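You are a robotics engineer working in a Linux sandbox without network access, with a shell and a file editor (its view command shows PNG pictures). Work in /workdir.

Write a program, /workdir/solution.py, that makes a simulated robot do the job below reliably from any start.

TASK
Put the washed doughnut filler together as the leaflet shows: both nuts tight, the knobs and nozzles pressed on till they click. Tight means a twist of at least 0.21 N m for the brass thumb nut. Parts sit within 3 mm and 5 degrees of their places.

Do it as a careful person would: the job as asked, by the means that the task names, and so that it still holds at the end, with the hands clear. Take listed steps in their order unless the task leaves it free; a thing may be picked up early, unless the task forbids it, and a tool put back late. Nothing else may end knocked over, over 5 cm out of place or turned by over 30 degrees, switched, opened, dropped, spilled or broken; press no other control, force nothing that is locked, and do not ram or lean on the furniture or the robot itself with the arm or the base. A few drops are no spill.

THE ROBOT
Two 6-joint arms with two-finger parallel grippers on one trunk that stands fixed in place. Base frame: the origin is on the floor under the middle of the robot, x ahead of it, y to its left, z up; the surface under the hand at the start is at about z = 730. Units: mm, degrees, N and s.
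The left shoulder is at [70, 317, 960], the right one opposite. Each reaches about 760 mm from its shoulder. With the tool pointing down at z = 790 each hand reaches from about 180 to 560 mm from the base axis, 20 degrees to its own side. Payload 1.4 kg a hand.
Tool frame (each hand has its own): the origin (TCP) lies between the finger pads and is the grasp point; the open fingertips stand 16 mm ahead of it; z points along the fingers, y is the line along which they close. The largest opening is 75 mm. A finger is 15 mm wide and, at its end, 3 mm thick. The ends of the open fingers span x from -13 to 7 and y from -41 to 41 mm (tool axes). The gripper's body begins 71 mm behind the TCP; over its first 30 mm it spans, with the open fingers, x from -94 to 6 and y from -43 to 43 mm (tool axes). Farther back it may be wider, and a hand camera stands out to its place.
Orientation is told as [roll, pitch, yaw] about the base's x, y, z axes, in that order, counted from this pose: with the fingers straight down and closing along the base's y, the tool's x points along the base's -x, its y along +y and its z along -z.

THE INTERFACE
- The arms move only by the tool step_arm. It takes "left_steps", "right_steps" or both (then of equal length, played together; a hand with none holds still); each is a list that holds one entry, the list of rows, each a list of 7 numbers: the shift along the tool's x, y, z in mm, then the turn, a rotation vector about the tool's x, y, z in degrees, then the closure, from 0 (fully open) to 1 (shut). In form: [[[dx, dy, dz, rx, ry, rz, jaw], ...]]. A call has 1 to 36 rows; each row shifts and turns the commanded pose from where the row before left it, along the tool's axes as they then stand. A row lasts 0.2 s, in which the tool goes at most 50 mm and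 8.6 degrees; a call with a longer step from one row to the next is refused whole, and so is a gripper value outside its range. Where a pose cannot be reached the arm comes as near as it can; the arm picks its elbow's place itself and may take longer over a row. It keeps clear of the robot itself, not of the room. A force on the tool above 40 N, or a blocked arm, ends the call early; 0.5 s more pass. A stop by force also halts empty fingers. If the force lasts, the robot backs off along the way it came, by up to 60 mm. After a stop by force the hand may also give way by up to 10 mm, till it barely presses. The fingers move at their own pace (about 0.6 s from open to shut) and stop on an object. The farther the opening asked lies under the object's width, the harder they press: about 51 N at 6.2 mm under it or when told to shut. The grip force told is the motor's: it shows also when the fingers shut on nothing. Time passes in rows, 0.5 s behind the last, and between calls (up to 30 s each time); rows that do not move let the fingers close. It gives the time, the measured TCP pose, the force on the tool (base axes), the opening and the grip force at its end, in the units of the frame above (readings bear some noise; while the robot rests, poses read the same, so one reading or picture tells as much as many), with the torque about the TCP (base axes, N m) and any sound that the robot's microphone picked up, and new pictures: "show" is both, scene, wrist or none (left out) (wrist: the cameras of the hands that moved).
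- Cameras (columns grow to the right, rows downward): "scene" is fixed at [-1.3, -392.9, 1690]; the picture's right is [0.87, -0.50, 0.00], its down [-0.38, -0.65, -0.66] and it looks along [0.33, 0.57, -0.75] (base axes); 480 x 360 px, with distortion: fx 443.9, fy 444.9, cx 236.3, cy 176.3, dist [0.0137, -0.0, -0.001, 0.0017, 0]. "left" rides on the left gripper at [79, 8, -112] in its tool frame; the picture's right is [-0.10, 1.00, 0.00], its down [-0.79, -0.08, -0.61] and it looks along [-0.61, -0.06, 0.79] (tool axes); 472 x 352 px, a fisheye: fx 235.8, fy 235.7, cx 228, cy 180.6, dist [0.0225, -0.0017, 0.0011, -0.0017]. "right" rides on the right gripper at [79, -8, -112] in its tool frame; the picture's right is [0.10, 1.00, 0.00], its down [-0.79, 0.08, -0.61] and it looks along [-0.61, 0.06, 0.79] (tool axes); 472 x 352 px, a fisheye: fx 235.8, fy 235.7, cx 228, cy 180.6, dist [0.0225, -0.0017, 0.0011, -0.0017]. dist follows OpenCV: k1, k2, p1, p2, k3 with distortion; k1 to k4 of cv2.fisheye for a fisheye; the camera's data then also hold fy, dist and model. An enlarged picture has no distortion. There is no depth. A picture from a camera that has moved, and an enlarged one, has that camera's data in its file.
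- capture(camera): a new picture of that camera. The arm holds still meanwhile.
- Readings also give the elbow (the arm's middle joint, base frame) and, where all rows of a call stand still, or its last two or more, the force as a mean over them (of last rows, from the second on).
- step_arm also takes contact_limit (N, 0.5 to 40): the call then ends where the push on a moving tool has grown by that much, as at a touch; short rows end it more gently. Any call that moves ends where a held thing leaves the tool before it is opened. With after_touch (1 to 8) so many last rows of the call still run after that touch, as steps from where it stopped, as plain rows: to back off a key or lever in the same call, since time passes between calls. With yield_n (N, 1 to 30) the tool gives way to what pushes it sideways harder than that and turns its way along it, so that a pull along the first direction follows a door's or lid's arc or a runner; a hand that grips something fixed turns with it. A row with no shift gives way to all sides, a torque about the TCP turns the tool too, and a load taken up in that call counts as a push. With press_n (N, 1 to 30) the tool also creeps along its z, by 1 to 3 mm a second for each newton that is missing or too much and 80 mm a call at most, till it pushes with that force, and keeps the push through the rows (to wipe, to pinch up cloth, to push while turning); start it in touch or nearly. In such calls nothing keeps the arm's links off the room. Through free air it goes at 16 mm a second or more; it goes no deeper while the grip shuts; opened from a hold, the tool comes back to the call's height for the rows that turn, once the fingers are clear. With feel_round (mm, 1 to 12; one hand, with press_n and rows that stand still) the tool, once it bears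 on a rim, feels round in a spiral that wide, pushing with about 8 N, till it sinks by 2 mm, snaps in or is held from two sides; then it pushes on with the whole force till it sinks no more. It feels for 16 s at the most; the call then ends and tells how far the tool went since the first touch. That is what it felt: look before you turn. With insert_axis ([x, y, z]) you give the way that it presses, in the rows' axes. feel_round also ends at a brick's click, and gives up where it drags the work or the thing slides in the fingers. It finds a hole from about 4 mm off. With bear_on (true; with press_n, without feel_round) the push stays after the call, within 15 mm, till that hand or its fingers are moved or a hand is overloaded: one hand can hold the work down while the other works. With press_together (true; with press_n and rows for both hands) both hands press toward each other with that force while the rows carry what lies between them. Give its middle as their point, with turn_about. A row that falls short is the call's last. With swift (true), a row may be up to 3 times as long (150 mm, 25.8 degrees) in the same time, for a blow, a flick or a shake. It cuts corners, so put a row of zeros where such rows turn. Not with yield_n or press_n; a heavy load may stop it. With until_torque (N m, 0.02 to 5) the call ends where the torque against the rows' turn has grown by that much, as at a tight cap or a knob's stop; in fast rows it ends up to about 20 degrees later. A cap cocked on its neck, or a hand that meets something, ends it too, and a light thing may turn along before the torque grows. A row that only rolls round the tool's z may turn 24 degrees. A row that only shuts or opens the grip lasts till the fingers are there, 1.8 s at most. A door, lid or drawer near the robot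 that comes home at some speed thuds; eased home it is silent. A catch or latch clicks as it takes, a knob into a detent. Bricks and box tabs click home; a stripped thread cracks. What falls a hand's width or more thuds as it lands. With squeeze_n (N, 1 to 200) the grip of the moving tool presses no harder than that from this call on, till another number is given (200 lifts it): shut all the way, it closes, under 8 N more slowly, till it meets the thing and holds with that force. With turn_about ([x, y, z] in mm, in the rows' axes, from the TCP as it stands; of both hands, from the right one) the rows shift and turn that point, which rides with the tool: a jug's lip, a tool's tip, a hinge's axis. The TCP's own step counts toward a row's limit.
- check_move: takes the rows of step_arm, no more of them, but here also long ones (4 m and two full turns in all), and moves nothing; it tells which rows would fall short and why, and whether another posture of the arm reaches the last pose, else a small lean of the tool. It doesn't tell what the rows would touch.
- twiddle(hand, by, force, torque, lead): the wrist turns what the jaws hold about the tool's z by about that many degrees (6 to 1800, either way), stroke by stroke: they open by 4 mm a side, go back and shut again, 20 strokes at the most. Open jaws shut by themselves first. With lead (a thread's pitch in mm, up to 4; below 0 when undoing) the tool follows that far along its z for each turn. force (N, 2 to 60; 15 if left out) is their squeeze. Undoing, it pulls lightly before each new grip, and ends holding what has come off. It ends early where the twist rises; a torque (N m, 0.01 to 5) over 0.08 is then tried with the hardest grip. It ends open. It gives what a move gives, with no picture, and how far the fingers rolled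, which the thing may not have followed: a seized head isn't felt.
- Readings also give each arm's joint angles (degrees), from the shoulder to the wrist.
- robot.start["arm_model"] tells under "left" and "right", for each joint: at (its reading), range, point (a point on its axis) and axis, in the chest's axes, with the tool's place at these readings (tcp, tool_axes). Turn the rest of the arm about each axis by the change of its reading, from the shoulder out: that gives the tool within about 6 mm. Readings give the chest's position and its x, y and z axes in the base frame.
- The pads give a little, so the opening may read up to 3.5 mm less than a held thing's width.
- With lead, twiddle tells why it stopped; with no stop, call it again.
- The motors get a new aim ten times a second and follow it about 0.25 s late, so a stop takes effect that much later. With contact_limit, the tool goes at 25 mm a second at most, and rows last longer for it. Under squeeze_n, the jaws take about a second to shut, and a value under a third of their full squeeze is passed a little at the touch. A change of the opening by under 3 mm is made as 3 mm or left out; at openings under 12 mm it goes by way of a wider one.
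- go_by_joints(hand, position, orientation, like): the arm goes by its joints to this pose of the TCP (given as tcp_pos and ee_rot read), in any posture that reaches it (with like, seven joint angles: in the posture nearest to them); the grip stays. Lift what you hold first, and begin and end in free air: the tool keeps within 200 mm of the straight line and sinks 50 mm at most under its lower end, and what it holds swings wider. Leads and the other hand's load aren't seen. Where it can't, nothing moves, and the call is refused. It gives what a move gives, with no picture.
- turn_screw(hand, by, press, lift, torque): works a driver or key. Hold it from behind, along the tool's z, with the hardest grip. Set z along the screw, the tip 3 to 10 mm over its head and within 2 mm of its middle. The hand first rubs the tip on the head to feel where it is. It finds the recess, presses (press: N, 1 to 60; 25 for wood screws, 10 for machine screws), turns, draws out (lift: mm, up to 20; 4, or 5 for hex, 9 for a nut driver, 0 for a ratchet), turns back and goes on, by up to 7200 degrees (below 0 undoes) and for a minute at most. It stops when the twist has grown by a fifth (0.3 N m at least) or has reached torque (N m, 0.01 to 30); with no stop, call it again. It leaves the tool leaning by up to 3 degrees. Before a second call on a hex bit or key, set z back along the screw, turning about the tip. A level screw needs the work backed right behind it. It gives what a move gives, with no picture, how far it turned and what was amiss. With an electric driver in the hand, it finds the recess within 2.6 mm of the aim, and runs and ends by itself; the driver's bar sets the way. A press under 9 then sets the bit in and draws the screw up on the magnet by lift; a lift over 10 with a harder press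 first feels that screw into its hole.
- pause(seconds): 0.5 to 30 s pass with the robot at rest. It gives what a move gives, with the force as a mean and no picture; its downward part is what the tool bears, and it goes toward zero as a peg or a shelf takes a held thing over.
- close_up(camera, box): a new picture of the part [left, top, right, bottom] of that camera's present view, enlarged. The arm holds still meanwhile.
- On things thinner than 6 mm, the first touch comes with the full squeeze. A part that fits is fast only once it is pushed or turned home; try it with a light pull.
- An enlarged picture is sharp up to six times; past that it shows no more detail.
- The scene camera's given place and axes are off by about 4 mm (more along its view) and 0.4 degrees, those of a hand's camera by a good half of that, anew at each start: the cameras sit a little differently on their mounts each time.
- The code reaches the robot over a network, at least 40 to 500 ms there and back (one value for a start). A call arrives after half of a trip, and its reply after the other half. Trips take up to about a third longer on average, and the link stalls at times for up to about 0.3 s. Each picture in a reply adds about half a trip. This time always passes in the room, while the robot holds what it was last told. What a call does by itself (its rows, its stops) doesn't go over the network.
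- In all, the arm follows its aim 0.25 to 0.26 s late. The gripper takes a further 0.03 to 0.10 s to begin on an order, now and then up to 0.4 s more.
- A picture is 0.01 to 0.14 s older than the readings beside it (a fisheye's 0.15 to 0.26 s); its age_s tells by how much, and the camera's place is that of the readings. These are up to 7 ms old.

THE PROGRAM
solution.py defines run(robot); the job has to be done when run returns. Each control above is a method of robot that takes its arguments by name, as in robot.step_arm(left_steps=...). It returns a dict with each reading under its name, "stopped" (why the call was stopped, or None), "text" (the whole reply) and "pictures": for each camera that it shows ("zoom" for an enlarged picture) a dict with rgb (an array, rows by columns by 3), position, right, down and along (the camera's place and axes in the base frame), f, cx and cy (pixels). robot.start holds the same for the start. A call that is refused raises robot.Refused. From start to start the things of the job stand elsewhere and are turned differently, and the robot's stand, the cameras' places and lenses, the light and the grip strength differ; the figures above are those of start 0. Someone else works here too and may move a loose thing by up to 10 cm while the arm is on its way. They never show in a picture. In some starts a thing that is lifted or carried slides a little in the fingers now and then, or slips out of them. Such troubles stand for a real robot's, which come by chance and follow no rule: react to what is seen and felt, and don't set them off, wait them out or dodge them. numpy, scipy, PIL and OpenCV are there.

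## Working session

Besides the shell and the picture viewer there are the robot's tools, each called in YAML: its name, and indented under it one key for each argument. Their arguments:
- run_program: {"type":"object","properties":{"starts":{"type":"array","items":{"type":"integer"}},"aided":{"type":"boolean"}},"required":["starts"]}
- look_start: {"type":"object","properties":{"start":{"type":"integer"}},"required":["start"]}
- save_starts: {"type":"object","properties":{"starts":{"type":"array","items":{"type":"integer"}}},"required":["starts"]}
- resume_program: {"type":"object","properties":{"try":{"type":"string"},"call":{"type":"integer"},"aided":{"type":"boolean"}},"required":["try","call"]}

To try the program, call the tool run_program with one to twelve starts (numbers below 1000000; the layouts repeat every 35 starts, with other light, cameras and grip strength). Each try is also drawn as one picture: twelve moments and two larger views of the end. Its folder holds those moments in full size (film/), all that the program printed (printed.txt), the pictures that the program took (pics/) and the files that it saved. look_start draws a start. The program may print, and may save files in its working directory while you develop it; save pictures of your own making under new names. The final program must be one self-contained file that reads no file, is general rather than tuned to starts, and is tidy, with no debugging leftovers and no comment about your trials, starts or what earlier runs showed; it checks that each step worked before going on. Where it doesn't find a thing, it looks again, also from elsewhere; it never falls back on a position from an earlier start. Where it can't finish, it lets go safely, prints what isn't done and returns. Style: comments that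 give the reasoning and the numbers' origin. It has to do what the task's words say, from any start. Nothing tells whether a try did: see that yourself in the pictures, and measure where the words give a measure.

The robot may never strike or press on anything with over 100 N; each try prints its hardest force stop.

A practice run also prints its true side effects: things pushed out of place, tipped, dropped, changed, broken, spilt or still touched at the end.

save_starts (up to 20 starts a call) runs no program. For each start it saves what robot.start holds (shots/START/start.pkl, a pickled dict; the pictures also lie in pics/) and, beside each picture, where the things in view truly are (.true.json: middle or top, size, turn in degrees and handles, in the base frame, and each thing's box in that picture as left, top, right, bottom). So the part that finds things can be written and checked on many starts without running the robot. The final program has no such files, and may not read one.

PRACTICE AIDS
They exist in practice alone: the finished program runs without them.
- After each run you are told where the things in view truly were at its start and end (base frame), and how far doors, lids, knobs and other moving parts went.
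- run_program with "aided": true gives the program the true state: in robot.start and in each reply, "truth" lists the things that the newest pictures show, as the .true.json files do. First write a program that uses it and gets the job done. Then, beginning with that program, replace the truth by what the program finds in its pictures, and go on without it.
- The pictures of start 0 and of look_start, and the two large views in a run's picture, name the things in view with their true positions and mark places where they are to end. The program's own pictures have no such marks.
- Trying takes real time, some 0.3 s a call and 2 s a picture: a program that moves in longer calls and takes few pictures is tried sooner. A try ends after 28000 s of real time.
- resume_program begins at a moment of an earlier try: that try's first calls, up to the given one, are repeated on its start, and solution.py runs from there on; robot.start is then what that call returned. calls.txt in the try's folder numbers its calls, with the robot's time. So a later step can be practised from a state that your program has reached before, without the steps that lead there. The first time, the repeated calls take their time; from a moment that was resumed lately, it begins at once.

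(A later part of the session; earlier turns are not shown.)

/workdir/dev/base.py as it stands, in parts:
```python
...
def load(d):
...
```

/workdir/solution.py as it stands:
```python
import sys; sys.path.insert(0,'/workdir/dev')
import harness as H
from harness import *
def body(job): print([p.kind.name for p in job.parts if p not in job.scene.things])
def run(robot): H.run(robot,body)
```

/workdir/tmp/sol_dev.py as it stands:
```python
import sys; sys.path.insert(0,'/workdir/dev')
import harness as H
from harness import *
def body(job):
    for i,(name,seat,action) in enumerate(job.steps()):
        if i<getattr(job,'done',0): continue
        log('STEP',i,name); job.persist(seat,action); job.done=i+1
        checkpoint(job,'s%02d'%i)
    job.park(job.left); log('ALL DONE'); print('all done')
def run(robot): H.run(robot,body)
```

```bash
cd /workdir && cp tmp/sol_dev.py solution.py && cat src/d_view.py
```

```text
# ---------------------------------------------------------------------------------------------
# Pictures
# ---------------------------------------------------------------------------------------------
class View:
    """One picture, and the frame of the camera that took it."""

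    def __init__(self, picture, camera, blinds, white=None):
        self.camera, self.pose = camera, camera.pose
        self.focal = np.array([picture["f"], picture.get("fy", picture["f"])], np.float32)
        self.centre = np.array([picture["cx"], picture["cy"]], np.float32)
        self.fisheye = picture["dist"] if picture.get("model") == "fisheye" else None
        rgb = cv2.GaussianBlur(picture["rgb"].astype(np.float32), (0, 0), 0.7)
        self.white = white_of(rgb) if white is None else white
        self.image = np.clip(rgb * (130 / self.white), 0, 255).astype(np.uint8)
        self.grain = 0.4 + 1.5 * np.percentile(norm(np.diff(rgb[::3], axis=1) * 130 / self.white), 35) / 3 ** 0.5
        self.clear = np.zeros(rgb.shape[:2], np.uint8)
        self.clear[4:-4, 4:-4] = 1
        if self.fisheye is not None:   # the lens leaves the corners black, from 1.15 f on
            self.clear &= norm(np.indices(self.clear.shape).T - self.centre[::-1]).T < 1.13 * self.focal[0]
        for corners in blinds:
            hull = cv2.convexHull(np.clip(self.project(corners), -3000, 3000).astype(np.int32))
            cv2.fillConvexPoly(self.clear, hull, 0)
        self.clear = cv2.erode(self.clear, np.ones((5, 5), np.uint8))
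        self.fresh, self.maps = self.clear, {}

    def kept(self, camera, outlines):
        """The view for a later search, blind to the edges that known things account for."""
        view = copy.copy(self)
        view.camera, view.maps, view.fresh = camera, {}, self.fresh.copy()
        for points, tangents, step in outlines:
            ends = self.project(points[:, None] + 0.6 * step * tangents[:, None] * [[-1], [1]])
            cv2.polylines(view.fresh, np.round(ends).astype(np.int32), False, 0, 4)
        return view

    @property
    def eye(self):
        return place_of(self.pose)

    def project(self, points):
        local = (points - self.eye.astype(points.dtype)) @ self.pose[:3, :3].astype(points.dtype)
        if self.fisheye is None:
            scale = 1 / np.maximum(local[..., 2], 1e-3)
        else:
            off_axis = np.hypot(local[..., 0], local[..., 1]) + 1e-6
            theta = np.arctan2(off_axis, local[..., 2])
            k1, k2, k3, k4 = map(float, self.fisheye)
            square = np.minimum(theta * theta, 1.5)
            scale = theta * (1 + square * (k1 + square * (k2 + square * (k3 + square * k4)))) / off_axis
        return local[..., :2] * scale[..., None] * self.focal + self.centre

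    def cell(self, pixels):
        """Row and column of the nearest pixel; outside the picture, of its (masked) border."""
        height, width = self.clear.shape
        return (np.clip(pixels[..., 1] + 0.5, 0, height - 1).astype(int),
                np.clip(pixels[..., 0] + 0.5, 0, width - 1).astype(int))

    def shows(self, points):
        return self.clear[self.cell(self.project(points))] > 0

    def tint(self, points, colour):
        """How like a colour the picture is at these points, from 0 to 1."""
        rgb = self.image[self.cell(self.project(points))] + 3.0
        return np.exp(-0.5 * (norm(rgb / rgb.sum(-1, keepdims=True) - colour) / 0.13) ** 2)

    def lines(self, points, tangents):
        """Where edge samples show: pixels, and unit vectors along and across the edge."""
        pixels = self.project(points)
        along = unit(self.project(points + 0.1 * tangents) - pixels)
        return pixels, along, along[..., ::-1] * [-1, 1]

    def edges_near(self, lines, doubt):
        """For each sample, how far across it the likeliest edge lies (px) and its weight (0 to 1)."""
        pixels, along, across = lines
        half = int(min(26, 2.5 * doubt.max() + 3))
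        steps = np.arange(-half, half + 1.0)
        spots = np.float32(pixels[:, None] + steps[:, None] * across[:, None])
        picture = self.image.astype(np.float32)
        before, middle, after = (cv2.remap(picture, spots + np.float32(side * along[:, None]), None,
                                           cv2.INTER_LINEAR, borderMode=cv2.BORDER_REPLICATE)
                                 for side in (-1.5, 0, 1.5))
        profile = (before + middle + after) / 3
        # Grey levels per pixel across the edge, less what an edge of another direction would add.
        slope = (norm(profile[:, 2:] - profile[:, :-2]) / 2 - 0.2 * norm(after - before)[:, 1:-1]) / 3 ** 0.5
        left, here, right = slope[:, :-2], slope[:, 1:-1], slope[:, 2:]
        peaks = here * (here >= left) * (here >= right)
        steps = steps[2:-2]
        best = np.argmax(np.minimum(peaks, 12) * np.exp(-0.5 * (steps / doubt[:, None]) ** 2), 1)
        left, here, right, peak = (a[np.arange(len(best)), best] for a in (left, here, right, peaks))
        miss = steps[best] + np.clip(0.5 * (left - right) / (left - 2 * here + right - 1e-6), -0.5, 0.5)
        return miss, self.strength(peak) / (1 + (miss / (0.8 * doubt)) ** 2) ** 2

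    def strength(self, slope):
        """0 for a slope that the picture's grain may give, 1 for one that is surely an edge."""
        return np.clip((slope - self.grain) / (1 + self.grain), 0, 1)

    def edge_maps(self, slack):
        """For each of 8 directions: is there such an edge within `slack` px, beyond chance?"""
        if slack not in self.maps:
            dx, dy = (cv2.Sobel(self.image, cv2.CV_32F, 1 - i, i, scale=1 / 8) for i in (0, 1))
            xx, xy, yy = ((a * b).mean(2) for a, b in ((dx, dx), (dx, dy), (dy, dy)))
            layers = []
            for a in np.arange(8) * np.pi / 8:
                square = np.abs(xx * np.cos(a) ** 2 + xy * np.sin(2 * a) + yy * np.sin(a) ** 2)
                slope = np.sqrt(square) - 2 * np.sqrt(np.abs(xx + yy - square))
                layer = np.float32(self.strength(slope) * self.fresh)
                layer = cv2.dilate(layer, np.ones((2 * slack - 1,) * 2, np.uint8))
                layers.append(cv2.GaussianBlur(layer, (0, 0), 0.6 * slack))
            layers = np.array(layers)
            self.maps[slack] = np.int8(100 * (layers - 0.7 * layers.mean(0)))
        return self.maps[slack]

    def busy(self, points):
        """How much unexplained edge there is within some 10 px of each point."""
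        if "busy" not in self.maps:
            self.maps["busy"] = cv2.blur(self.edge_maps(2).max(0).clip(0).astype(np.uint8), (21, 21))
        return self.maps["busy"][self.cell(self.project(points))] / 100

    def votes(self, points, tangents, offsets, slack):
        """The summed edge evidence for an outline at each of many offsets, and the samples' count."""
        across = self.lines(points, tangents)[2]
        layer = np.round(np.arctan2(across[:, 1], across[:, 0]) * 8 / np.pi).astype(int) % 8
        row, column = self.cell(self.project(np.float32(points) + np.float32(offsets[:, None])))
        clear = self.fresh[row, column]
        return (self.edge_maps(slack)[layer, row, column] * clear).sum(1) / 100, clear.sum(1)


def white_of(rgb):
    """The bench's colour: that of the bright and nearly grey pixels."""
    pixels = rgb[::4, ::4].reshape(-1, 3)
    pixels = pixels[np.ptp(pixels, axis=1) < 0.22 * pixels.max(1)]
    bright = pixels.sum(1)
    return np.median(pixels[bright > 0.6 * np.percentile(bright, 90)], 0) + 1
```

run_program:
  starts: [4,14,15,17,18,19]

```text
start 4: the program ran to its end; ended at 63 s after 35 calls; force stops 0; side effects: none; picture: runs/037_start4/film.png
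truly, at the start (base frame, mm): red valve ball middle [497.0, 622.0, 739.0], turned 110.0 degrees; steel barrel middle [540.0, 481.0, 760.0], turned 145.0 degrees; white piston middle [482.0, 545.0, 796.0], turned -92.0 degrees; red valve ball middle [304.0, 204.0, 739.0], turned 5.0 degrees; steel barrel middle [557.0, 354.0, 760.0], turned 45.0 degrees; white piston middle [481.0, 490.0, 796.0], turned -92.0 degrees; red valve ball middle [324.0, 617.0, 739.0], turned 177.0 degrees; steel barrel middle [232.0, 350.0, 760.0], turned 117.0 degrees; white piston middle [479.0, 435.0, 796.0], turned -92.0 degrees; grey clamp plate middle [372.0, -106.0, 760.0], turned 8.0 degrees; red press bar middle [382.0, -173.0, 760.0], turned 8.0 degrees; black knob middle [317.0, 550.0, 763.0], turned -92.0 degrees; white nozzle middle [269.0, -46.0, 750.0], turned -82.0 degrees; black knob middle [316.0, 495.0, 762.0], turned -92.0 degrees; white nozzle middle [261.0, 8.0, 750.0], turned -82.0 degrees; black knob middle [314.0, 440.0, 762.0], turned -92.0 degrees
truly, at the end (base frame, mm): red valve ball middle [497.0, 622.0, 739.0], turned 110.0 degrees; steel barrel middle [540.0, 481.0, 760.0], turned 145.0 degrees; white piston middle [482.0, 545.0, 796.0], turned -92.0 degrees; red valve ball middle [304.0, 204.0, 739.0], turned 5.0 degrees; steel barrel middle [557.0, 354.0, 760.0], turned 45.0 degrees; white piston middle [481.0, 490.0, 796.0], turned -92.0 degrees; red valve ball middle [324.0, 617.0, 739.0], turned 177.0 degrees; steel barrel middle [232.0, 350.0, 760.0], turned 117.0 degrees; white piston middle [479.0, 435.0, 796.0], turned -92.0 degrees; grey clamp plate middle [372.0, -106.0, 760.0], turned 8.0 degrees; red press bar middle [382.0, -173.0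, 760.0], turned 8.0 degrees; black knob middle [317.0, 550.0, 763.0], turned -92.0 degrees; white nozzle middle [269.0, -46.0, 750.0], turned -82.0 degrees; black knob middle [316.0, 495.0, 762.0], turned -92.0 degrees; white nozzle middle [261.0, 8.0, 750.0], turned -82.0 degrees; black knob middle [314.0, 440.0, 762.0], turned -92.0 degrees
l
    return self.follow([*corners[best], ends[1]], (28 if self.load else 38) / (1 + (costs[best] > 2 * length + 30)))
           ~~~~~~~~~~~^^^^^^^^^^^^^^^^^^^^^^^^^^^^^^^^^^^^^^^^^^^^^^^^^^^^^^^^^^^^^^^^^^^^^^^^^^^^^^^^^^^^^^^^^^^^^^
  File "/workdir/src/f_arm.py", line 253, in follow
    raise Mishap("the arm did not get where it was sent")
harness.Mishap: the arm did not get where it was sent

start 14: the program ran to its end; ended at 1370 s after 752 calls; force stops 0; side effects: none; picture: runs/037_start14/film.png
truly, at the start (base frame, mm): red valve ball middle [616.0, 538.0, 739.0], turned 84.0 degrees; steel barrel middle [599.0, 419.0, 760.0], turned 7.0 degrees; white piston middle [512.0, 581.0, 796.0], turned -88.0 degrees; red valve ball middle [233.0, 565.0, 739.0], turned 36.0 degrees; steel barrel middle [355.0, 408.0, 760.0], turned -143.0 degrees; white piston middle [514.0, 527.0, 796.0], turned -88.0 degrees; red valve ball middle [229.0, 278.0, 739.0], turned 151.0 degrees; steel barrel middle [476.0, 666.0, 760.0], turned 34.0 degrees; white piston middle [515.0, 472.0, 796.0], turned -88.0 degrees; grey clamp plate middle [394.0, -77.0, 760.0], turned -1.0 degrees; red press bar middle [392.0, -145.0, 760.0], turned -1.0 degrees; black knob middle [347.0, 577.0, 763.0], turned -88.0 degrees; white nozzle middle [302.0, -1.0, 750.0], turned -91.0 degrees; black knob middle [349.0, 522.0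, 762.0], turned -88.0 degrees; white nozzle middle [303.0, 54.0, 750.0], turned -91.0 degrees; black knob middle [350.0, 467.0, 762.0], turned -88.0 degrees
truly, at the end (base frame, mm): steel barrel middle [424.0, 330.0, 827.0], turned -39.0 degrees; white piston middle [458.0, 267.0, 878.0], turned -38.0 degrees; steel barrel middle [426.0, 220.0, 827.0], turned -135.0 degrees; white piston middle [424.0, 330.0, 860.0], turned -7.0 degrees; grey clamp plate middle [425.0, 276.0, 859.0], turned 90.0 degrees; red press bar middle [424.0, 276.0, 902.0], turned -91.0 degrees; black knob middle [425.0, 276.0, 922.0], turned -48.0 degrees; white nozzle middle [302.0, -1.0, 750.0], turned -91.0 degrees; black knob middle [424.0, 331.0, 922.0], turned -46.0 degrees; white nozzle middle [303.0, 54.0, 750.0], turned -91.0 degrees; black knob middle [425.0, 225.0, 920.0], turned -41.0 degrees; white nozzle middle [438.0, 51.0, 750.0], turned -91.0 degrees; brass thumb nut middle [425.0, 377.0, 873.0], turned -38.0 degrees; ribbed drying board middle [394.0, -43.0, 742.0], turned -91.0 degrees; short mould end middle [311.0, -318.0, 775.0], turned 0.0 degrees; copper divider middle [405.0, -310.0, 769.0], turned 0.0 degrees
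m, shunned)
    ~~~~~~~~~~~~~~^^^^^^^^^^^^^^^^^^^^^^
  File "/workdir/src/k_job.py", line 160, in make_room
    self.sweep(parts[self.chance.integers(len(parts))])
    ~~~~~~~~~~^^^^^^^^^^^^^^^^^^^^^^^^^^^^^^^^^^^^^^^^^
  File "/workdir/src/k_job.py", line 191, in sweep
    raise Mishap(f"the {part.kind.name} lies where it cannot be got at")
harness.Mishap: the knob lies where it cannot be got at

start 15: the program ran to its end; ended at 1812 s after 1053 calls; force stops 0; side effects: none; picture: runs/037_start15/film.png
truly, at the start (base frame, mm): red valve ball middle [292.0, 638.0, 739.0], turned -7.0 degrees; steel barrel middle [237.0, 619.0, 760.0], turned 17.0 degrees; white piston middle [520.0, 585.0, 796.0], turned -90.0 degrees; red valve ball middle [603.0, 408.0, 739.0], turned 38.0 degrees; steel barrel middle [593.0, 335.0, 760.0], turned 71.0 degrees; white piston middle [520.0, 530.0, 796.0], turned -90.0 degrees; red valve ball middle [271.0, 245.0, 739.0], turned -170.0 degrees; steel barrel middle [279.0, 307.0, 760.0], turned -15.0 degrees; white piston middle [520.0, 475.0, 796.0], turned -90.0 degrees; grey clamp plate middle [417.0, -73.0, 760.0], turned 0.0 degrees; red press bar middle [417.0, -141.0, 760.0], turned 0.0 degrees; black knob middle [355.0, 585.0, 763.0], turned -90.0 degrees; white nozzle middle [324.0, 1.0, 750.0], turned -90.0 degrees; black knob middle [355.0, 530.0, 762.0], turned -90.0 degrees; white nozzle middle [324.0, 56.0, 750.0], turned -90.0 degrees; black knob middle [355.0, 475.0, 762.0], turned -90.0 degrees
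truly, at the end (base frame, mm): steel barrel middle [425.0, 329.0, 827.0], turned 16.0 degrees; white piston middle [424.0, 220.0, 861.0], turned -30.0 degrees; steel barrel middle [424.0, 221.0, 827.0], turned -140.0 degrees; white piston middle [425.0, 329.0, 860.0], turned -90.0 degrees; steel barrel middle [424.0, 275.0, 827.0], turned 59.0 degrees; white piston middle [424.0, 275.0, 861.0], turned 75.0 degrees; grey clamp plate middle [424.0, 275.0, 859.0], turned 90.0 degrees; red press bar middle [425.0, 275.0, 902.0], turned -90.0 degrees; black knob middle [425.0, 329.0, 921.0], turned -1.0 degrees; white nozzle middle [353.0, 330.0, 781.0], turned -91.0 degrees; black knob middle [424.0, 220.0, 921.0], turned -15.0 degrees; white nozzle middle [353.0, 220.0, 780.0], turned -90.0 degrees; black knob middle [424.0, 275.0, 921.0], turned -1.0 degrees; white nozzle middle [353.0, 275.0, 781.0], turned -90.0 degrees; brass thumb nut middle [425.0, 377.0, 873.0], turned -129.0 degrees; brass thumb nut middle [425.0, 173.0, 873.0], turned 68.0 degrees
all done

start 17: the program ran to its end; ended at 1804 s after 895 calls; force stops 0; side effects: none; picture: runs/037_start17/film.png
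truly, at the start (base frame, mm): red valve ball middle [240.0, 404.0, 739.0], turned -149.0 degrees; steel barrel middle [224.0, 654.0, 760.0], turned -50.0 degrees; white piston middle [520.0, 585.0, 796.0], turned -90.0 degrees; steel barrel middle [611.0, 317.0, 760.0], turned 156.0 degrees; white piston middle [520.0, 530.0, 796.0], turned -90.0 degrees; red valve ball middle [392.0, 685.0, 739.0], turned 122.0 degrees; steel barrel middle [233.0, 548.0, 760.0], turned 90.0 degrees; white piston middle [520.0, 475.0, 796.0], turned -90.0 degrees; grey clamp plate middle [482.0, -56.0, 760.0], turned 4.0 degrees; red press bar middle [486.0, -123.0, 760.0], turned 4.0 degrees; black knob middle [355.0, 585.0, 763.0], turned -90.0 degrees; white nozzle middle [384.0, 12.0, 750.0], turned -86.0 degrees; black knob middle [355.0, 530.0, 762.0], turned -90.0 degrees; white nozzle middle [380.0, 67.0, 750.0], turned -86.0 degrees; black knob middle [355.0, 475.0, 762.0], turned -90.0 degrees; white nozzle middle [515.0, 76.0, 750.0], turned -86.0 degrees
truly, at the end (base frame, mm): steel barrel middle [424.0, 330.0, 827.0], turned -49.0 degrees; white piston middle [531.0, 518.0, 796.0], turned 121.0 degrees; steel barrel middle [424.0, 220.0, 827.0], turned -127.0 degrees; white piston middle [425.0, 275.0, 860.0], turned -146.0 degrees; steel barrel middle [424.0, 275.0, 827.0], turned 90.0 degrees; white piston middle [554.0, 509.0, 763.0], turned -26.0 degrees; grey clamp plate middle [424.0, 275.0, 859.0], turned 90.0 degrees; red press bar middle [486.0, -123.0, 760.0], turned 4.0 degrees; white nozzle middle [384.0, 12.0, 750.0], turned -86.0 degrees; white nozzle middle [380.0, 67.0, 750.0], turned -86.0 degrees; black knob middle [355.0, 475.0, 762.0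], turned -90.0 degrees; white nozzle middle [515.0, 76.0, 750.0], turned -86.0 degrees; brass thumb nut middle [425.0, 377.0, 873.0], turned -116.0 degrees; brass thumb nut middle [425.0, 173.0, 873.0], turned 68.0 degrees; doughnut filler leaflet middle [759.0, 262.0, 863.0], turned -93.0 degrees; short mould end middle [311.0, -318.0, 775.0], turned 0.0 degrees
s))])
    ~~~~~~~~~~^^^^^^^^^^^^^^^^^^^^^^^^^^^^^^^^^^^^^^^^^
  File "/workdir/src/k_job.py", line 193, in sweep
    costs += self.plan_push(part, poker, grasps)[1]
             ~~~~~~~~~~~~~~^^^^^^^^^^^^^^^^^^^^^
  File "/workdir/src/k_job.py", line 182, in plan_push
    raise Mishap(f"the {part.kind.name} lies where it cannot be got at")
harness.Mishap: the piston lies where it cannot be got at

start 18: the program ran to its end; ended at 1600 s after 851 calls; force stops 0; side effects: none; picture: runs/037_start18/film.png
truly, at the start (base frame, mm): red valve ball middle [222.0, 330.0, 739.0], turned 93.0 degrees; steel barrel middle [388.0, 654.0, 760.0], turned -24.0 degrees; white piston middle [469.0, 559.0, 796.0], turned -89.0 degrees; red valve ball middle [607.0, 418.0, 739.0], turned -4.0 degrees; steel barrel middle [252.0, 615.0, 760.0], turned 56.0 degrees; white piston middle [469.0, 504.0, 796.0], turned -89.0 degrees; red valve ball middle [284.0, 361.0, 739.0], turned -10.0 degrees; steel barrel middle [357.0, 389.0, 760.0], turned 51.0 degrees; white piston middle [470.0, 449.0, 796.0], turned -89.0 degrees; grey clamp plate middle [441.0, -48.0, 760.0], turned 12.0 degrees; red press bar middle [455.0, -114.0, 760.0], turned 12.0 degrees; black knob middle [304.0, 556.0, 763.0], turned -89.0 degrees; white nozzle middle [333.0, 4.0, 750.0], turned -78.0 degrees; black knob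 middle [304.0, 501.0, 762.0], turned -89.0 degrees; white nozzle middle [321.0, 58.0, 750.0], turned -78.0 degrees; black knob middle [305.0, 446.0, 762.0], turned -89.0 degrees
truly, at the end (base frame, mm): steel barrel middle [424.0, 275.0, 827.0], turned 36.0 degrees; white piston middle [426.0, 219.0, 861.0], turned -107.0 degrees; steel barrel middle [426.0, 330.0, 827.0], turned -12.0 degrees; white piston middle [471.0, 424.0, 765.0], turned -2.0 degrees; steel barrel middle [426.0, 220.0, 827.0], turned 74.0 degrees; white piston middle [424.0, 274.0, 860.0], turned -19.0 degrees; grey clamp plate middle [425.0, 275.0, 859.0], turned -90.0 degrees; red press bar middle [425.0, 273.0, 902.0], turned -89.0 degrees; black knob middle [421.0, 332.0, 920.0], turned 94.0 degrees; white nozzle middle [333.0, 4.0, 750.0], turned -78.0 degrees; black knob middle [425.0, 274.0, 922.0], turned -25.0 degrees; white nozzle middle [321.0, 58.0, 750.0], turned -78.0 degrees; black knob middle [427.0, 365.0, 892.0], turned -8.0 degrees; white nozzle middle [453.0, 87.0, 750.0], turned -78.0 degrees; brass thumb nut middle [425.0, 377.0, 873.0], turned -121.0 degrees; brass thumb nut middle [425.0, 173.0, 873.0], turned 77.0 degrees
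m, part, grasp, tool, SUNK if is_in else part.lie)
    ~~~~~~~~~^^^^^^^^^^^^^^^^^^^^^^^^^^^^^^^^^^^^^^^^^^^^^^^^^^^^^
  File "/workdir/src/j_hands.py", line 94, in pick
    self.confirm(arm, part, doubt)
    ~~~~~~~~~~~~^^^^^^^^^^^^^^^^^^
  File "/workdir/src/j_hands.py", line 88, in confirm
    raise Mishap(f"the {part.kind.name} is not where it was")
harness.Mishap: the knob is not where it was

start 19: the program ran to its end; ended at 1803 s after 865 calls; force stops 0; side effects: none; picture: runs/037_start19/film.png
truly, at the start (base frame, mm): red valve ball middle [331.0, 247.0, 739.0], turned 112.0 degrees; steel barrel middle [411.0, 679.0, 760.0], turned -114.0 degrees; white piston middle [521.0, 582.0, 796.0], turned -91.0 degrees; red valve ball middle [361.0, 329.0, 739.0], turned -23.0 degrees; steel barrel middle [250.0, 563.0, 760.0], turned -97.0 degrees; white piston middle [519.0, 527.0, 796.0], turned -91.0 degrees; steel barrel middle [303.0, 665.0, 760.0], turned 51.0 degrees; white piston middle [518.0, 472.0, 796.0], turned -91.0 degrees; grey clamp plate middle [386.0, -74.0, 760.0], turned 0.0 degrees; red press bar middle [386.0, -142.0, 760.0], turned 0.0 degrees; black knob middle [356.0, 586.0, 763.0], turned -91.0 degrees; white nozzle middle [293.0, 1.0, 750.0], turned -90.0 degrees; black knob middle [354.0, 531.0, 762.0], turned -91.0 degrees; white nozzle middle [294.0, 56.0, 750.0], turned -90.0 degrees; black knob middle [353.0, 476.0, 762.0], turned -91.0 degrees; white nozzle middle [429.0, 55.0, 750.0], turned -90.0 degrees
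truly, at the end (base frame, mm): steel barrel middle [425.0, 330.0, 827.0], turned -173.0 degrees; white piston middle [423.0, 220.0, 861.0], turned -105.0 degrees; steel barrel middle [425.0, 275.0, 827.0], turned -96.0 degrees; white piston middle [425.0, 331.0, 860.0], turned 89.0 degrees; steel barrel middle [424.0, 220.0, 827.0], turned -16.0 degrees; white piston middle [425.0, 275.0, 860.0], turned -120.0 degrees; grey clamp plate middle [424.0, 275.0, 859.0], turned 90.0 degrees; red press bar middle [424.0, 275.0, 902.0], turned -91.0 degrees; black knob middle [425.0, 331.0, 921.0], turned 75.0 degrees; white nozzle middle [353.0, 330.0, 779.0], turned -90.0 degrees; black knob middle [425.0, 275.0, 921.0], turned -15.0 degrees; white nozzle middle [353.0, 220.0, 780.0], turned -90.0 degrees; black knob middle [423.0, 220.0, 921.0], turned -15.0 degrees; white nozzle middle [353.0, 275.0, 780.0], turned -90.0 degrees; brass thumb nut middle [425.0, 377.0, 873.0], turned 131.0 degrees; brass thumb nut middle [425.0, 173.0, 873.0], turned 41.0 degrees
all done
```

```bash
cd /workdir; for s in 14 15 17 18 19; do echo == $s; grep -e MISHAP -e STEP runs/037_start$s/dev.log | awk '/STEP/{st=$6" "$7" "$8" "$9" "$10; next}{print "["st"]",$0}' | cut -c1-170; done; ./lg 37 4 | tail -32 | head -14
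```

```text
== 14
[20 put on a knob]  678 1206 101  965 MISHAP the knob has not clicked
[20 put on a knob]  694 1232 103  997 MISHAP the knob has not clicked
[20 put on a knob]  711 1259 105 1032 MISHAP the knob is not where it was
[20 put on a knob]  752 1370 143 1127 MISHAP the knob lies where it cannot be got at
[20 put on a knob]  752 1370 144 1128 MISHAP the knob lies where it cannot be got at
[20 put on a knob]  752 1370 144 1129 MISHAP the knob lies where it cannot be got at
== 15
[0 put on a ball]   66  160  58  180 MISHAP the arm fell short
[5 put on a barrel]  188  345  77  310 MISHAP the barrel is not where it was
[5 put on a barrel]  339  638 121  526 MISHAP the barrel does not go in
[5 put on a barrel]  357  665 124  547 MISHAP the barrel is not where it was
[5 put on a barrel]  383  712 137  583 MISHAP stopped in row 7 (left hand): the arm was blocked; the commanded pose is now the measured one
== 17
[14 put on a piston]  543 1047 101  813 MISHAP the piston slipped out of the fingers
[14 put on a piston]  592 1168 140  909 MISHAP the piston is not where it was
[14 put on a piston]  714 1433 185 1131 MISHAP the piston does not go in
[14 put on a piston]  789 1571 198 1253 MISHAP the piston is not where it was
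[15 put on a piston]  831 1650 210 1326 MISHAP the piston is not where it was
[15 put on a piston]  849 1690 219 1357 MISHAP the piston is not where it was
[15 put on a piston]  895 1803 258 1455 MISHAP the piston lies where it cannot be got at
[15 put on a piston]  895 1803 259 1456 MISHAP the piston lies where it cannot be got at
[15 put on a piston]  895 1803 261 1457 MISHAP the piston lies where it cannot be got at
[15 put on a piston]  895 1803 262 1458 MISHAP the piston lies where it cannot be got at
== 18
[5 put on a barrel]  231  446  79  373 MISHAP the barrel is not where it was
[19 put on a knob]  706 1323 115 1065 MISHAP the knob is not where it was
[19 put on a knob]  744 1397 129 1137 MISHAP the knob has not clicked
[19 put on a knob]  761 1427 131 1170 MISHAP the knob has not clicked
[19 put on a knob]  765 1433 132 1175 MISHAP the knob is not where it was
[19 put on a knob]  834 1561 145 1331 MISHAP the knob is not where it was
[19 put on a knob]  851 1600 157 1366 MISHAP the knob is not where it was
== 19
[5 put on a barrel]  197  427  70  332 MISHAP the barrel is not where it was
[5 put on a barrel]  228  492  79  377 MISHAP the barrel does not sit right
  11   18   8   20 travel 0 174.62 174.62
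  13   24   8   24 travel 0 100.63 100.63
  15   26   9   26 travel 0 191.60 191.60
  17   30   9   28 travel 0 341.16 341.16
  19   34   9   31 travel 0 178.35 178.35
  21   38   9   34 travel 0 173.94 173.94
  23   40  10   36 travel 0 160.27 160.27
  25   43  10   38 travel 0 144.04 144.04
  27   46  10   40 travel 0 203.42 203.42
  29   49  11   42 travel 0 637.40 637.40
  31   53  11   44 travel 0 385.26 385.62
  33   59  11   48 travel 0 176.90 177.63
  35   63  11   49 Traceback (most recent call last):
  File "/workdir/dev/harness.py", line 117, in run
```

```bash
cd /workdir && cat tmp/calls.py; python tmp/calls.py 37:4 30 36; tail -8 runs/037_start4/calls.txt | cut -c1-300
```

```text
import sys,glob,pickle,numpy as np
np.set_printoptions(precision=1,suppress=True,linewidth=220)
d=glob.glob('/workdir/runs/%03d_start%s'%(int(sys.argv[1].split(':')[0]),(sys.argv[1]+':*').split(':')[1]))[0]
first=int(open(d+'/dev.log').readline().split()[0]); f=open(d+'/log.pkl','rb')
n,k,r=pickle.load(f); i=first if r.get('time_s',1)>0 else 0
a,b=int(sys.argv[2]),int(sys.argv[3]); side=sys.argv[4] if len(sys.argv)>4 else 'left'
while i<b:
    try: n,k,r=pickle.load(f)
    except EOFError: break
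    i+=1
    if i>=a:
        if side+'_tcp_pos' in r: print(i,n,len(k.get(side+'_steps',[[]])[0]),r['time_s'],r[side+'_tcp_pos'],r[side+'_ee_rot'],r[side+'_joint angles'],r[side+'_elbow'],r[side+'_contact_force'],r[side+'_grip_width'],r.get('stopped') or '',r.get('heard') or '')
        else: print(i,n)
30 step_arm 14 52.6 [574.8, 530.9, 847.0] [-23.0, -4.2, 108.6] [-28.6, 51.9, 0.0, 63.7, 41.0, 90.0, 79.2] [259.9, 409.1, 1123.0] [-0.6, -0.1, 1.7] 74.9  
31 capture
32 step_arm 29 59.4 [624.8, 265.1, 972.7] [24.0, 1.1, -90.2] [9.3, 54.0, 0.0, 32.2, 70.3, 94.7, -82.1] [289.9, 262.0, 1114.9] [2.2, 0.1, 1.6] 74.9  
33 capture
34 step_arm 8 62.0 [589.3, 134.5, 905.0] [22.9, 1.1, -104.1] [23.2, 47.6, 0.0, 59.0, 50.9, 94.6, -82.0] [257.9, 214.9, 1137.9] [-5.3, 2.3, -1.7] 74.9  
35 go_by_joints 0 62.9 [588.7, 135.2, 904.2] [22.9, 1.1, -104.1] [23.2, 47.4, 0.0, 59.5, 50.7, 94.6, -82.0] [257.0, 216.0, 1139.0] [1.4, -0.2, 0.0] 74.9  
28 48.7 s step_arm
29 48.9 s capture
30 52.6 s step_arm
31 52.7 s capture
32 59.4 s step_arm
33 59.5 s capture
34 62.0 s step_arm
35 62.9 s go_by_joints
```

```bash
cd /workdir && W=170 ./lg 37 14 | awk '$1>=610 && $1<=712' | grep -v -e travel -e refit
```

```text
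 610 1101  95  853 gripped 22.20 24
 616 1110  96  861 inhand [-0.89  0.12 -2.95  0.03 -0.93 -0.01] 3.54
 620 1117  96  870 tap [0. 0. 0.] [-0.85  0.15 13.  ] [-1.98 -0.07  4.85] [-0.80 0.20 1.20]
 621 1119  96  873 slide 2 [-1.3  -0.27  4.31] 0.23 [1.20 0.10 7.40]
 622 1121  96  877   call step_arm heard: snap F=[-2.1, -0.4, 5.0] T=[0.05, -0.04, -0.02] w=22.2
 622 1121  96  877 thrust 13 1 (422.7,274.7,931.4|z 0.16,0.00,-0.99|x -0.99,0.01,-0.16)
 627 1126  96  883 placed [ 0.01 -0.13  0.11] 0.47
 627 1126  96  883 CHECKPOINT s18 call 627
 627 1126  96  883 STEP 19 put on a knob
 627 1126  97  883 plan left False 0.10 knob(353.2,522.5,762.7|z 0.00,-0.00,1.00|x 1.00,0.02,-0.00) (-4.3,0.0,10.4|z 0.17,0.00,-0.98|x -0.98,0.00,-0.17) (429.1,328.6,920.
 631 1132  97  887 pick knob(353.4,522.6,763.0|z 0.00,-0.00,1.00|x 1.00,0.02,-0.00) (351.2,526.3,773.3|z 0.09,-0.15,-0.99|x -0.51,0.84,-0.17) [ 0.27  0.11  0.25 -0.07  0.
 635 1139  97  890 gripped 22.60 24
 641 1148  98  898 inhand [-0.31  0.13 -3.29 -0.03 -0.83  0.  ] 3.37
 644 1153  98  904 tap [0. 0. 0.] [-0.47 -0.21 13.67] [-1.12  0.17  4.68] [-0.10 0.00 0.90]
 645 1155  98  906 slide 2 [-0.57  0.08  3.81] 0.20 [0.70 -0.10 7.70]
 646 1157  98  910   call step_arm heard: snap F=[-4.0, 0.4, 3.2] T=[0.0, -0.06, 0.01] w=22.6
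 646 1157  98  910 thrust 13 1 (424.4,330.0,930.4|z 0.16,-0.04,-0.99|x -0.95,0.26,-0.16)
 651 1162  99  918 placed [-0.18  0.69 -0.11] 0.41
 651 1162  99  918 CHECKPOINT s19 call 651
 651 1162  99  918 STEP 20 put on a knob
 651 1162  99  918 plan left False 0.10 knob(354.4,467.2,762.6|z 0.00,-0.00,1.00|x 1.00,0.02,-0.00) (-4.3,0.0,10.4|z 0.17,0.00,-0.98|x -0.98,0.00,-0.17) (428.2,218.5,920.
 655 1168 100  922 pick knob(354.7,467.2,762.6|z 0.00,-0.00,1.00|x 1.00,0.02,-0.00) (352.5,470.9,773.0|z 0.09,-0.15,-0.99|x -0.51,0.84,-0.17) [ 0.3  -0.05  0.03  0.05  0.
 659 1175 100  925 gripped 22.60 24
 665 1184 100  934 inhand [-0.54  0.18 -3.1  -0.01 -0.99 -0.  ] 3.39
 669 1191 100  938 tap [0. 0. 0.] [-0.86  0.66 14.92] [-1.26 -0.23  3.86] [0.30 -0.90 0.90]
 670 1193 100  940 slide 2 [-0.3  -0.34  1.28] 0.14 [1.10 -0.60 5.00]
 671 1195 100  946 thrust 13 0 (423.5,218.8,929.2|z 0.15,-0.04,-0.99|x -0.95,0.26,-0.16)
 672 1198 100  951   call step_arm heard: pop, pop F=[-1.2, 0.3, 2.0] T=[0.03, -0.06, 0.04] w=22.6
 672 1198 100  951 thrust 17 0 (422.9,218.8,925.7|z 0.15,-0.04,-0.99|x -0.95,0.26,-0.16)
 673 1202 100  957 thrust 21 0 (422.8,218.5,925.7|z 0.15,-0.04,-0.99|x -0.95,0.26,-0.15)
 678 1206 101  965 placed [0.06 0.79 0.21] 0.26
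 678 1206 101  965 MISHAP the knob has not clicked
 678 1206 102  965 plan left False -17.68 knob(428.3,219.4,920.9|z 0.00,-0.00,1.00|x 1.00,-0.01,-0.00) (-4.3,0.0,10.4|z 0.17,0.00,-0.98|x -0.98,0.00,-0.17) (428.2,218.6,9
 682 1210 102  969 pick knob(428.6,220.7,921.2|z 0.00,-0.00,1.00|x 1.00,-0.01,-0.00) (424.4,221.9,931.6|z 0.16,-0.05,-0.99|x -0.95,0.26,-0.17) [ 0.31  1.39  0.32 -0.18  0
 685 1217 102  972 gripped 22.60 24
 686 1218 102  975 slide 2 [-0.14  1.23 -3.78] 0.34 [0.60 -0.60 1.80]
 687 1221 102  980 thrust 13 0 (423.5,220.8,927.0|z 0.16,-0.05,-0.99|x -0.95,0.26,-0.17)
 688 1224 102  985 thrust 17 0 (423.0,220.0,926.1|z 0.16,-0.05,-0.99|x -0.95,0.26,-0.16)
 689 1228 102  991 thrust 21 0 (422.6,219.9,925.9|z 0.16,-0.04,-0.99|x -0.95,0.26,-0.16)
 694 1232 103  997 placed [0.6  1.94 0.31] 0.12
 694 1232 103  997 MISHAP the knob has not clicked
 694 1232 104  998 plan left False -17.93 knob(428.9,220.6,921.0|z 0.00,-0.00,1.00|x 1.00,-0.01,-0.00) (-4.3,0.0,10.4|z 0.17,0.00,-0.98|x -0.98,0.00,-0.17) (428.3,218.6,9
 698 1236 104 1001 pick knob(428.6,220.6,921.5|z 0.00,-0.00,1.00|x 1.00,-0.01,-0.00) (424.4,221.7,931.8|z 0.17,-0.05,-0.98|x -0.95,0.26,-0.17) [-0.32  0.02  0.49 -0.01 -0
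 701 1242 104 1004 gripped 22.20 24
 702 1244 104 1007 slide 2 [ 0.74  1.26 -2.85] 0.09 [-0.10 -0.40 1.90]
 703 1245 104 1010 slide 2 [ 0.66  0.86 -2.94] 0.05 [1.20 -0.60 4.60]
 704 1248 104 1014 thrust 13 0 (424.3,220.0,927.3|z 0.17,-0.04,-0.99|x -0.95,0.26,-0.17)
 705 1251 104 1019 thrust 17 0 (424.0,219.8,927.0|z 0.17,-0.04,-0.98|x -0.95,0.26,-0.17)
 706 1255 104 1026 thrust 21 0 (423.8,220.0,927.0|z 0.17,-0.04,-0.99|x -0.95,0.26,-0.17)
 711 1259 105 1032 MISHAP the knob is not where it was
 711 1259 105 1033 scan 80 5 0.00 0.00
```

```bash
cd /workdir && W=200 ./lg 37 14 | awk '$1>=520 && $1<=610' | grep -v -e travel
```

```text
 523  960  87  737   refit piston(518.5,526.3,795.3|z -0.00,-0.00,1.00|x 1.00,0.02,0.00) [0.48 0.38 0.08 0.40 0.29]
 523  960  87  737 pick piston(518.5,526.3,795.3|z -0.00,-0.00,1.00|x 1.00,0.02,0.00) (513.6,528.9,825.8|z 0.30,-0.16,-0.94|x -0.82,0.45,-0.34) [ 0.22  0.4   0.03 -0.16  0.25  0.06] 11.53
 526  966  87  740 gripped 26.10 27
 530  974  88  747   refit piston(427.7,327.4,945.3|z -0.01,0.00,1.00|x 0.51,0.86,0.00) [0.34 0.17 0.30 0.23 0.24 0.36 0.47 0.43 0.26]
 532  977  88  750   refit piston(429.6,329.5,929.4|z -0.01,0.00,1.00|x 0.51,0.86,0.00) [0.55 0.27 0.46 0.43 0.46]
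 532  977  88  750 inhand [-2.   -0.07 -3.63  0.56 -0.56 -0.19] 4.71
 535  982  88  753 tap [0. 0. 0.] [-0.4  -0.58 67.21] [-0.58 -0.33 56.49] [0.00 0.00 0.30]
 536  984  88  756 slide 2 [-0.9   0.44 41.88] 0.22 [-0.30 -0.30 -0.30]
 537  986  88  758 slide 2 [-1.07  0.64 27.13] 0.44 [0.70 0.00 -0.10]
 538  988  88  761 slide 2 [-0.91  0.62 12.18] 0.35 [0.80 0.30 -0.30]
 539  990  88  763 slide 2 [-0.91  0.65  1.94] 0.34 [0.60 0.40 4.40]
 540  991  88  765 slide 2 [-0.81  0.55  1.84] 0.34 [1.30 0.60 6.80]
 541  993  88  767 slide 6 [-1.4   0.55  1.45] 0.34 [-1.00 -0.30 8.80]
 542  995  88  770 slide 10 [-1.77  0.93  1.15] 0.24 [0.60 -0.10 13.30]
 547 1000  89  776   refit piston(428.2,328.8,860.6|z -0.00,-0.01,1.00|x 1.00,-0.01,0.00) [0.46 0.29 0.31]
 547 1000  89  776 placed [-0.88  0.17  0.7 ] 0.56
 547 1000  89  776 CHECKPOINT s15 call 547
 547 1000  89  776 STEP 16 put on a piston
 547 1000  89  776 plan left False 3.37 piston(517.2,581.3,795.3|z -0.00,-0.01,1.00|x 1.00,0.02,0.00) (-5.6,0.0,30.5|z 0.34,0.00,-0.94|x -0.94,0.00,-0.34) (428.3,218.6,860.0|z -0.00,0.00,1.00|x 1.00,-
 551 1006  90  780   refit piston(516.6,581.6,795.4|z -0.00,-0.00,1.00|x 1.00,0.02,0.00) [0.46 0.40 0.13 0.46 0.13]
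 551 1006  90  780 pick piston(516.6,581.6,795.4|z -0.00,-0.00,1.00|x 1.00,0.02,0.00) (511.0,581.4,825.9|z 0.34,0.01,-0.94|x -0.94,-0.02,-0.34) [-0.45  0.44  0.12 -0.2   0.18  0.03] 20.00
 554 1012  90  782 gripped 26.10 27
 558 1020  91  790   refit piston(426.8,218.0,939.9|z 0.01,0.02,1.00|x 0.71,0.70,-0.02) [0.31 0.17 0.29 0.19 0.32 0.34 0.35 0.35 0.27]
 560 1022  91  792   refit piston(428.7,218.8,930.9|z -0.01,-0.00,1.00|x 0.71,0.70,0.01) [0.40 0.29 0.38 0.48 0.44]
 560 1022  91  792 inhand [-3.06 -0.3  -1.21  0.69  0.11 -0.26] 6.41
 562 1026  91  795 tap [0. 0. 0.] [-0.61  0.47 66.06] [-0.45  0.62 57.03] [1.40 0.90 0.90]
 563 1028  91  798 slide 2 [-0.38  1.06 56.5 ] 0.40 [1.00 0.00 9.80]
 564 1030  91  799 slide 6 [-1.14  0.69 56.14] 0.60 [-0.90 0.80 10.80]
 565 1032  91  801 slide 10 [-1.42  0.14 55.61] 0.38 [-1.00 1.00 15.90]
 570 1037  92  806   refit piston(427.8,218.9,860.2|z -0.01,-0.01,1.00|x 1.00,-0.01,0.01) [0.17 0.20 0.15]
 570 1037  92  806 placed [-0.56  0.27  0.19] 0.56
 570 1037  92  806 CHECKPOINT s16 call 570
 570 1037  92  806 STEP 17 put on a bar
 570 1037  92  806 plan left False 4.24 bar(394.0,-148.9,760.3|z -0.00,0.00,1.00|x 0.02,1.00,-0.00) (-0.0,-6.6,5.4|z 0.00,0.50,-0.87|x -0.00,-0.87,-0.50) (428.7,273.6,901.9|z -0.00,0.00,1.00|x 1.00,-0
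 574 1043  92  810   refit bar(391.3,-148.7,760.9|z -0.00,0.00,1.00|x 0.03,1.00,-0.00) [0.47 0.42 0.46 0.53 0.39]
 574 1043  92  810 pick bar(391.3,-148.7,760.9|z -0.00,0.00,1.00|x 0.03,1.00,-0.00) (384.7,-148.5,766.3|z 0.50,-0.02,-0.87|x -0.86,0.03,-0.50) [-2.71  0.29  0.6  -0.03 -0.07 -0.44] 8.46
 581 1055  92  815 gripped 25.40 26
 585 1064  93  823   refit bar(428.6,276.4,941.4|z 0.00,0.01,1.00|x -1.00,0.01,0.00) [0.10 0.08 0.02 -0.01 -0.00 0.17 0.10 0.05 0.04]
 587 1066  93  825   refit bar(428.5,275.7,933.2|z 0.00,0.00,1.00|x -1.00,0.01,0.00) [0.11 0.08 0.03 0.16 0.12]
 587 1066  93  825 inhand [-0.14 -0.06 -0.67 -0.   -1.06 -0.  ] -1.09
 591 1073  93  830 tap [0. 0. 0.] [ 0.19  0.43 27.44] [ 0.08  1.98 17.1 ] [0.60 0.30 0.10]
 592 1075  93  833 slide 2 [-0.22  2.72  5.56] 0.50 [0.40 0.60 2.90]
 593 1077  93  835 slide 2 [0.01 1.91 4.88] 0.39 [2.90 1.90 8.00]
 594 1078  93  838 slide 6 [-0.37  2.42  4.18] 0.53 [-1.00 1.30 9.90]
 599 1083  94  844   refit bar(428.8,274.2,902.1|z -0.03,-0.00,1.00|x 1.00,0.00,0.03) [0.29 0.24 0.29]
 599 1083  94  844 placed [0.1  0.49 0.27] 1.95
 599 1083  94  844 CHECKPOINT s17 call 599
 599 1083  94  844 STEP 18 put on a knob
 599 1083  94  844 plan left False 0.10 knob(351.8,577.8,762.8|z 0.00,-0.00,1.00|x 1.00,0.02,-0.00) (-4.3,0.0,10.4|z 0.17,0.00,-0.98|x -0.98,0.00,-0.17) (428.7,273.7,920.7|z -0.00,0.00,1.00|x 1.00,-0.
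 603 1089  95  848   refit knob(352.0,577.9,763.0|z 0.00,-0.00,1.00|x 1.00,0.02,-0.00) [0.52 0.51 0.13 0.25 0.44]
 603 1089  95  848 pick knob(352.0,577.9,763.0|z 0.00,-0.00,1.00|x 1.00,0.02,-0.00) (348.9,580.9,773.4|z 0.12,-0.12,-0.99|x -0.71,0.68,-0.17) [ 0.22  0.14  0.22 -0.13  0.05  0.02] 6.63
 610 1101  95  853 gripped 22.20 24
```

View /workdir/runs/037_start14/film.png

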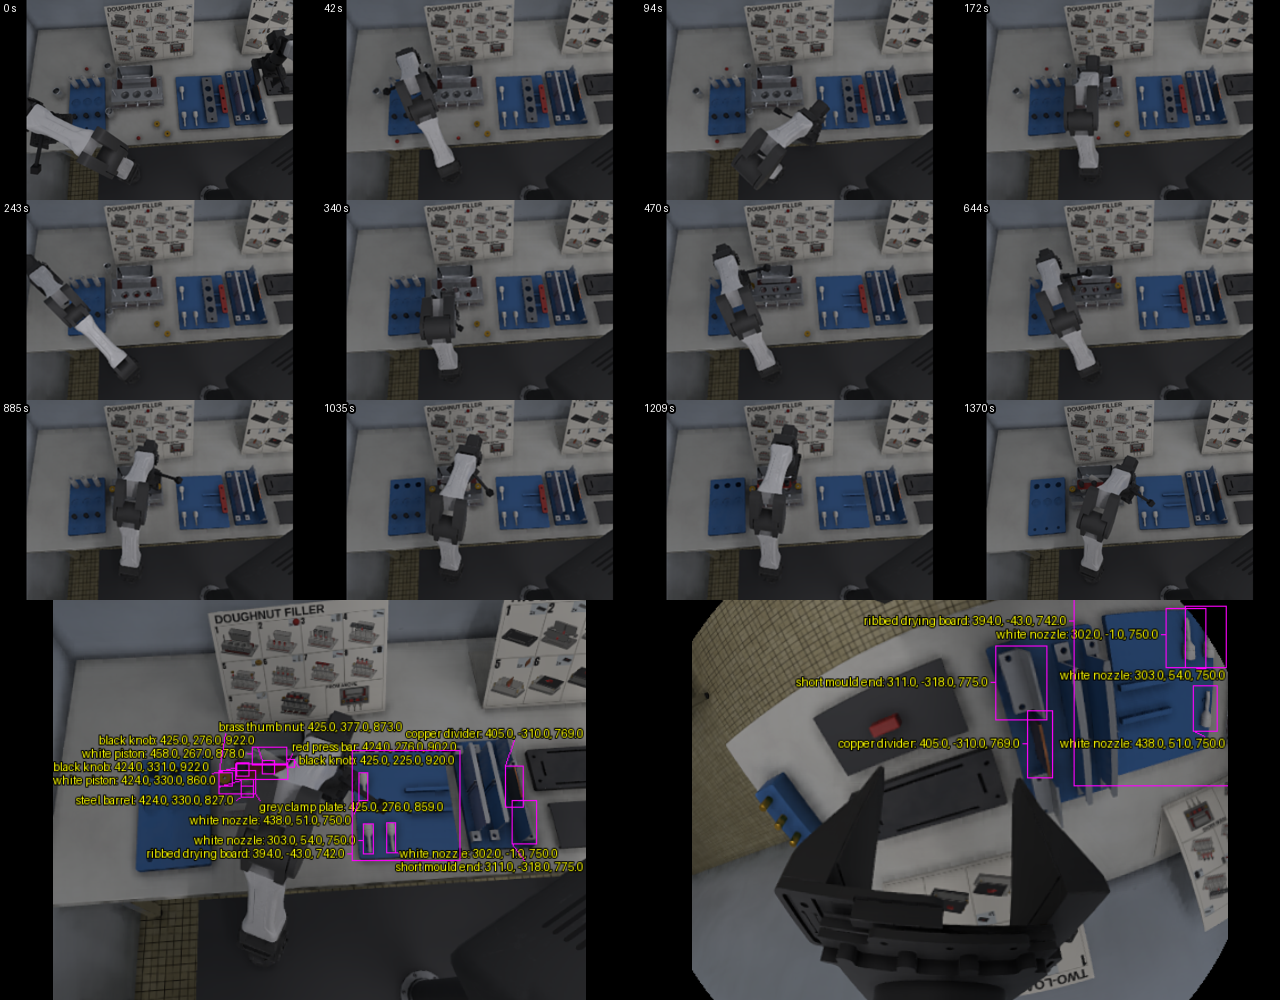

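```bash
cd /workdir && cat > tmp/txt.py <<'E'
import sys,glob,pickle,numpy as np
np.set_printoptions(precision=1,suppress=True,linewidth=220)
d=glob.glob('/workdir/runs/%03d_start%s'%(int(sys.argv[1].split(':')[0]),(sys.argv[1]+':*').split(':')[1]))[0]
first=int(open(d+'/dev.log').readline().split()[0]); f=open(d+'/log.pkl','rb')
n,k,r=pickle.load(f); i=first if r.get('time_s',1)>0 else 0
want=[int(x) for x in sys.argv[2].split(',')]
while i<max(want):
    n,k,r=pickle.load(f); i+=1
    if i in want:
        print(i,n,{a:b for a,b in k.items() if not a.endswith('_steps')}); 
        print('\n'.join(l for l in r['text'].split('\n') if not l.startswith(('right_','chest'))))
        if len(sys.argv)>3: print(np.array(k['left_steps'][0]))
E
python tmp/txt.py 37:4 34 r; python tmp/txt.py 37:15 65
```

```text
34 step_arm {}
time_s: 62.0
left_tcp_pos: [589.3, 134.5, 905.0]
left_ee_rot: [22.9, 1.1, -104.1]
left_contact_force: [-5.3, 2.3, -1.7]
left_wrist_torque: [-0.03, -0.05, -0.02]
left_grip_width: 74.9
left_finger_force: 0.1
left_joint angles: [23.2, 47.6, 0.0, 59.0, 50.9, 94.6, -82.0]
left_elbow: [257.9, 214.9, 1137.9]
left joints allow a turn about the tool's z of: [30.0, -70.0]
[[ -4.9   2.2  -0.8  -0.5  -0.5   0.3   0. ]
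 [-19.5  -3.4   6.6  -0.1  -0.8   1.7   0. ]
 [-29.   -6.4   9.6  -0.1  -1.2   2.6   0. ]
 [-28.8  -7.6   9.4  -0.1  -1.2   2.6   0. ]
 [-28.6  -8.7   9.1  -0.1  -1.2   2.6   0. ]
 [-18.9  -6.3   5.9  -0.1  -0.8   1.7   0. ]
 [ -9.4  -3.3   2.9  -0.   -0.4   0.9   0. ]
 [  0.    0.    0.    0.   -0.    0.    0. ]]
65 step_arm {}
time_s: 159.3
left_tcp_pos: [209.4, 35.6, 865.9]
left_ee_rot: [19.1, -0.7, -146.5]
left_contact_force: [-0.7, 2.1, -0.3]
left_wrist_torque: [-0.07, -0.04, 0.05]
left_grip_width: 75.1
left_finger_force: 0.1
left_joint angles: [70.8, -0.7, 0.0, 135.6, 26.4, 94.1, -76.2]
left_elbow: [64.8, 284.0, 1224.0]
left hand out of reach, approached as far as the arm can: row 4 (row 4: the arm would meet the robot's body; short by 21.0 mm and 3.0 degrees)
left joints allow a turn about the tool's z of: [40.0, 0.0]
```

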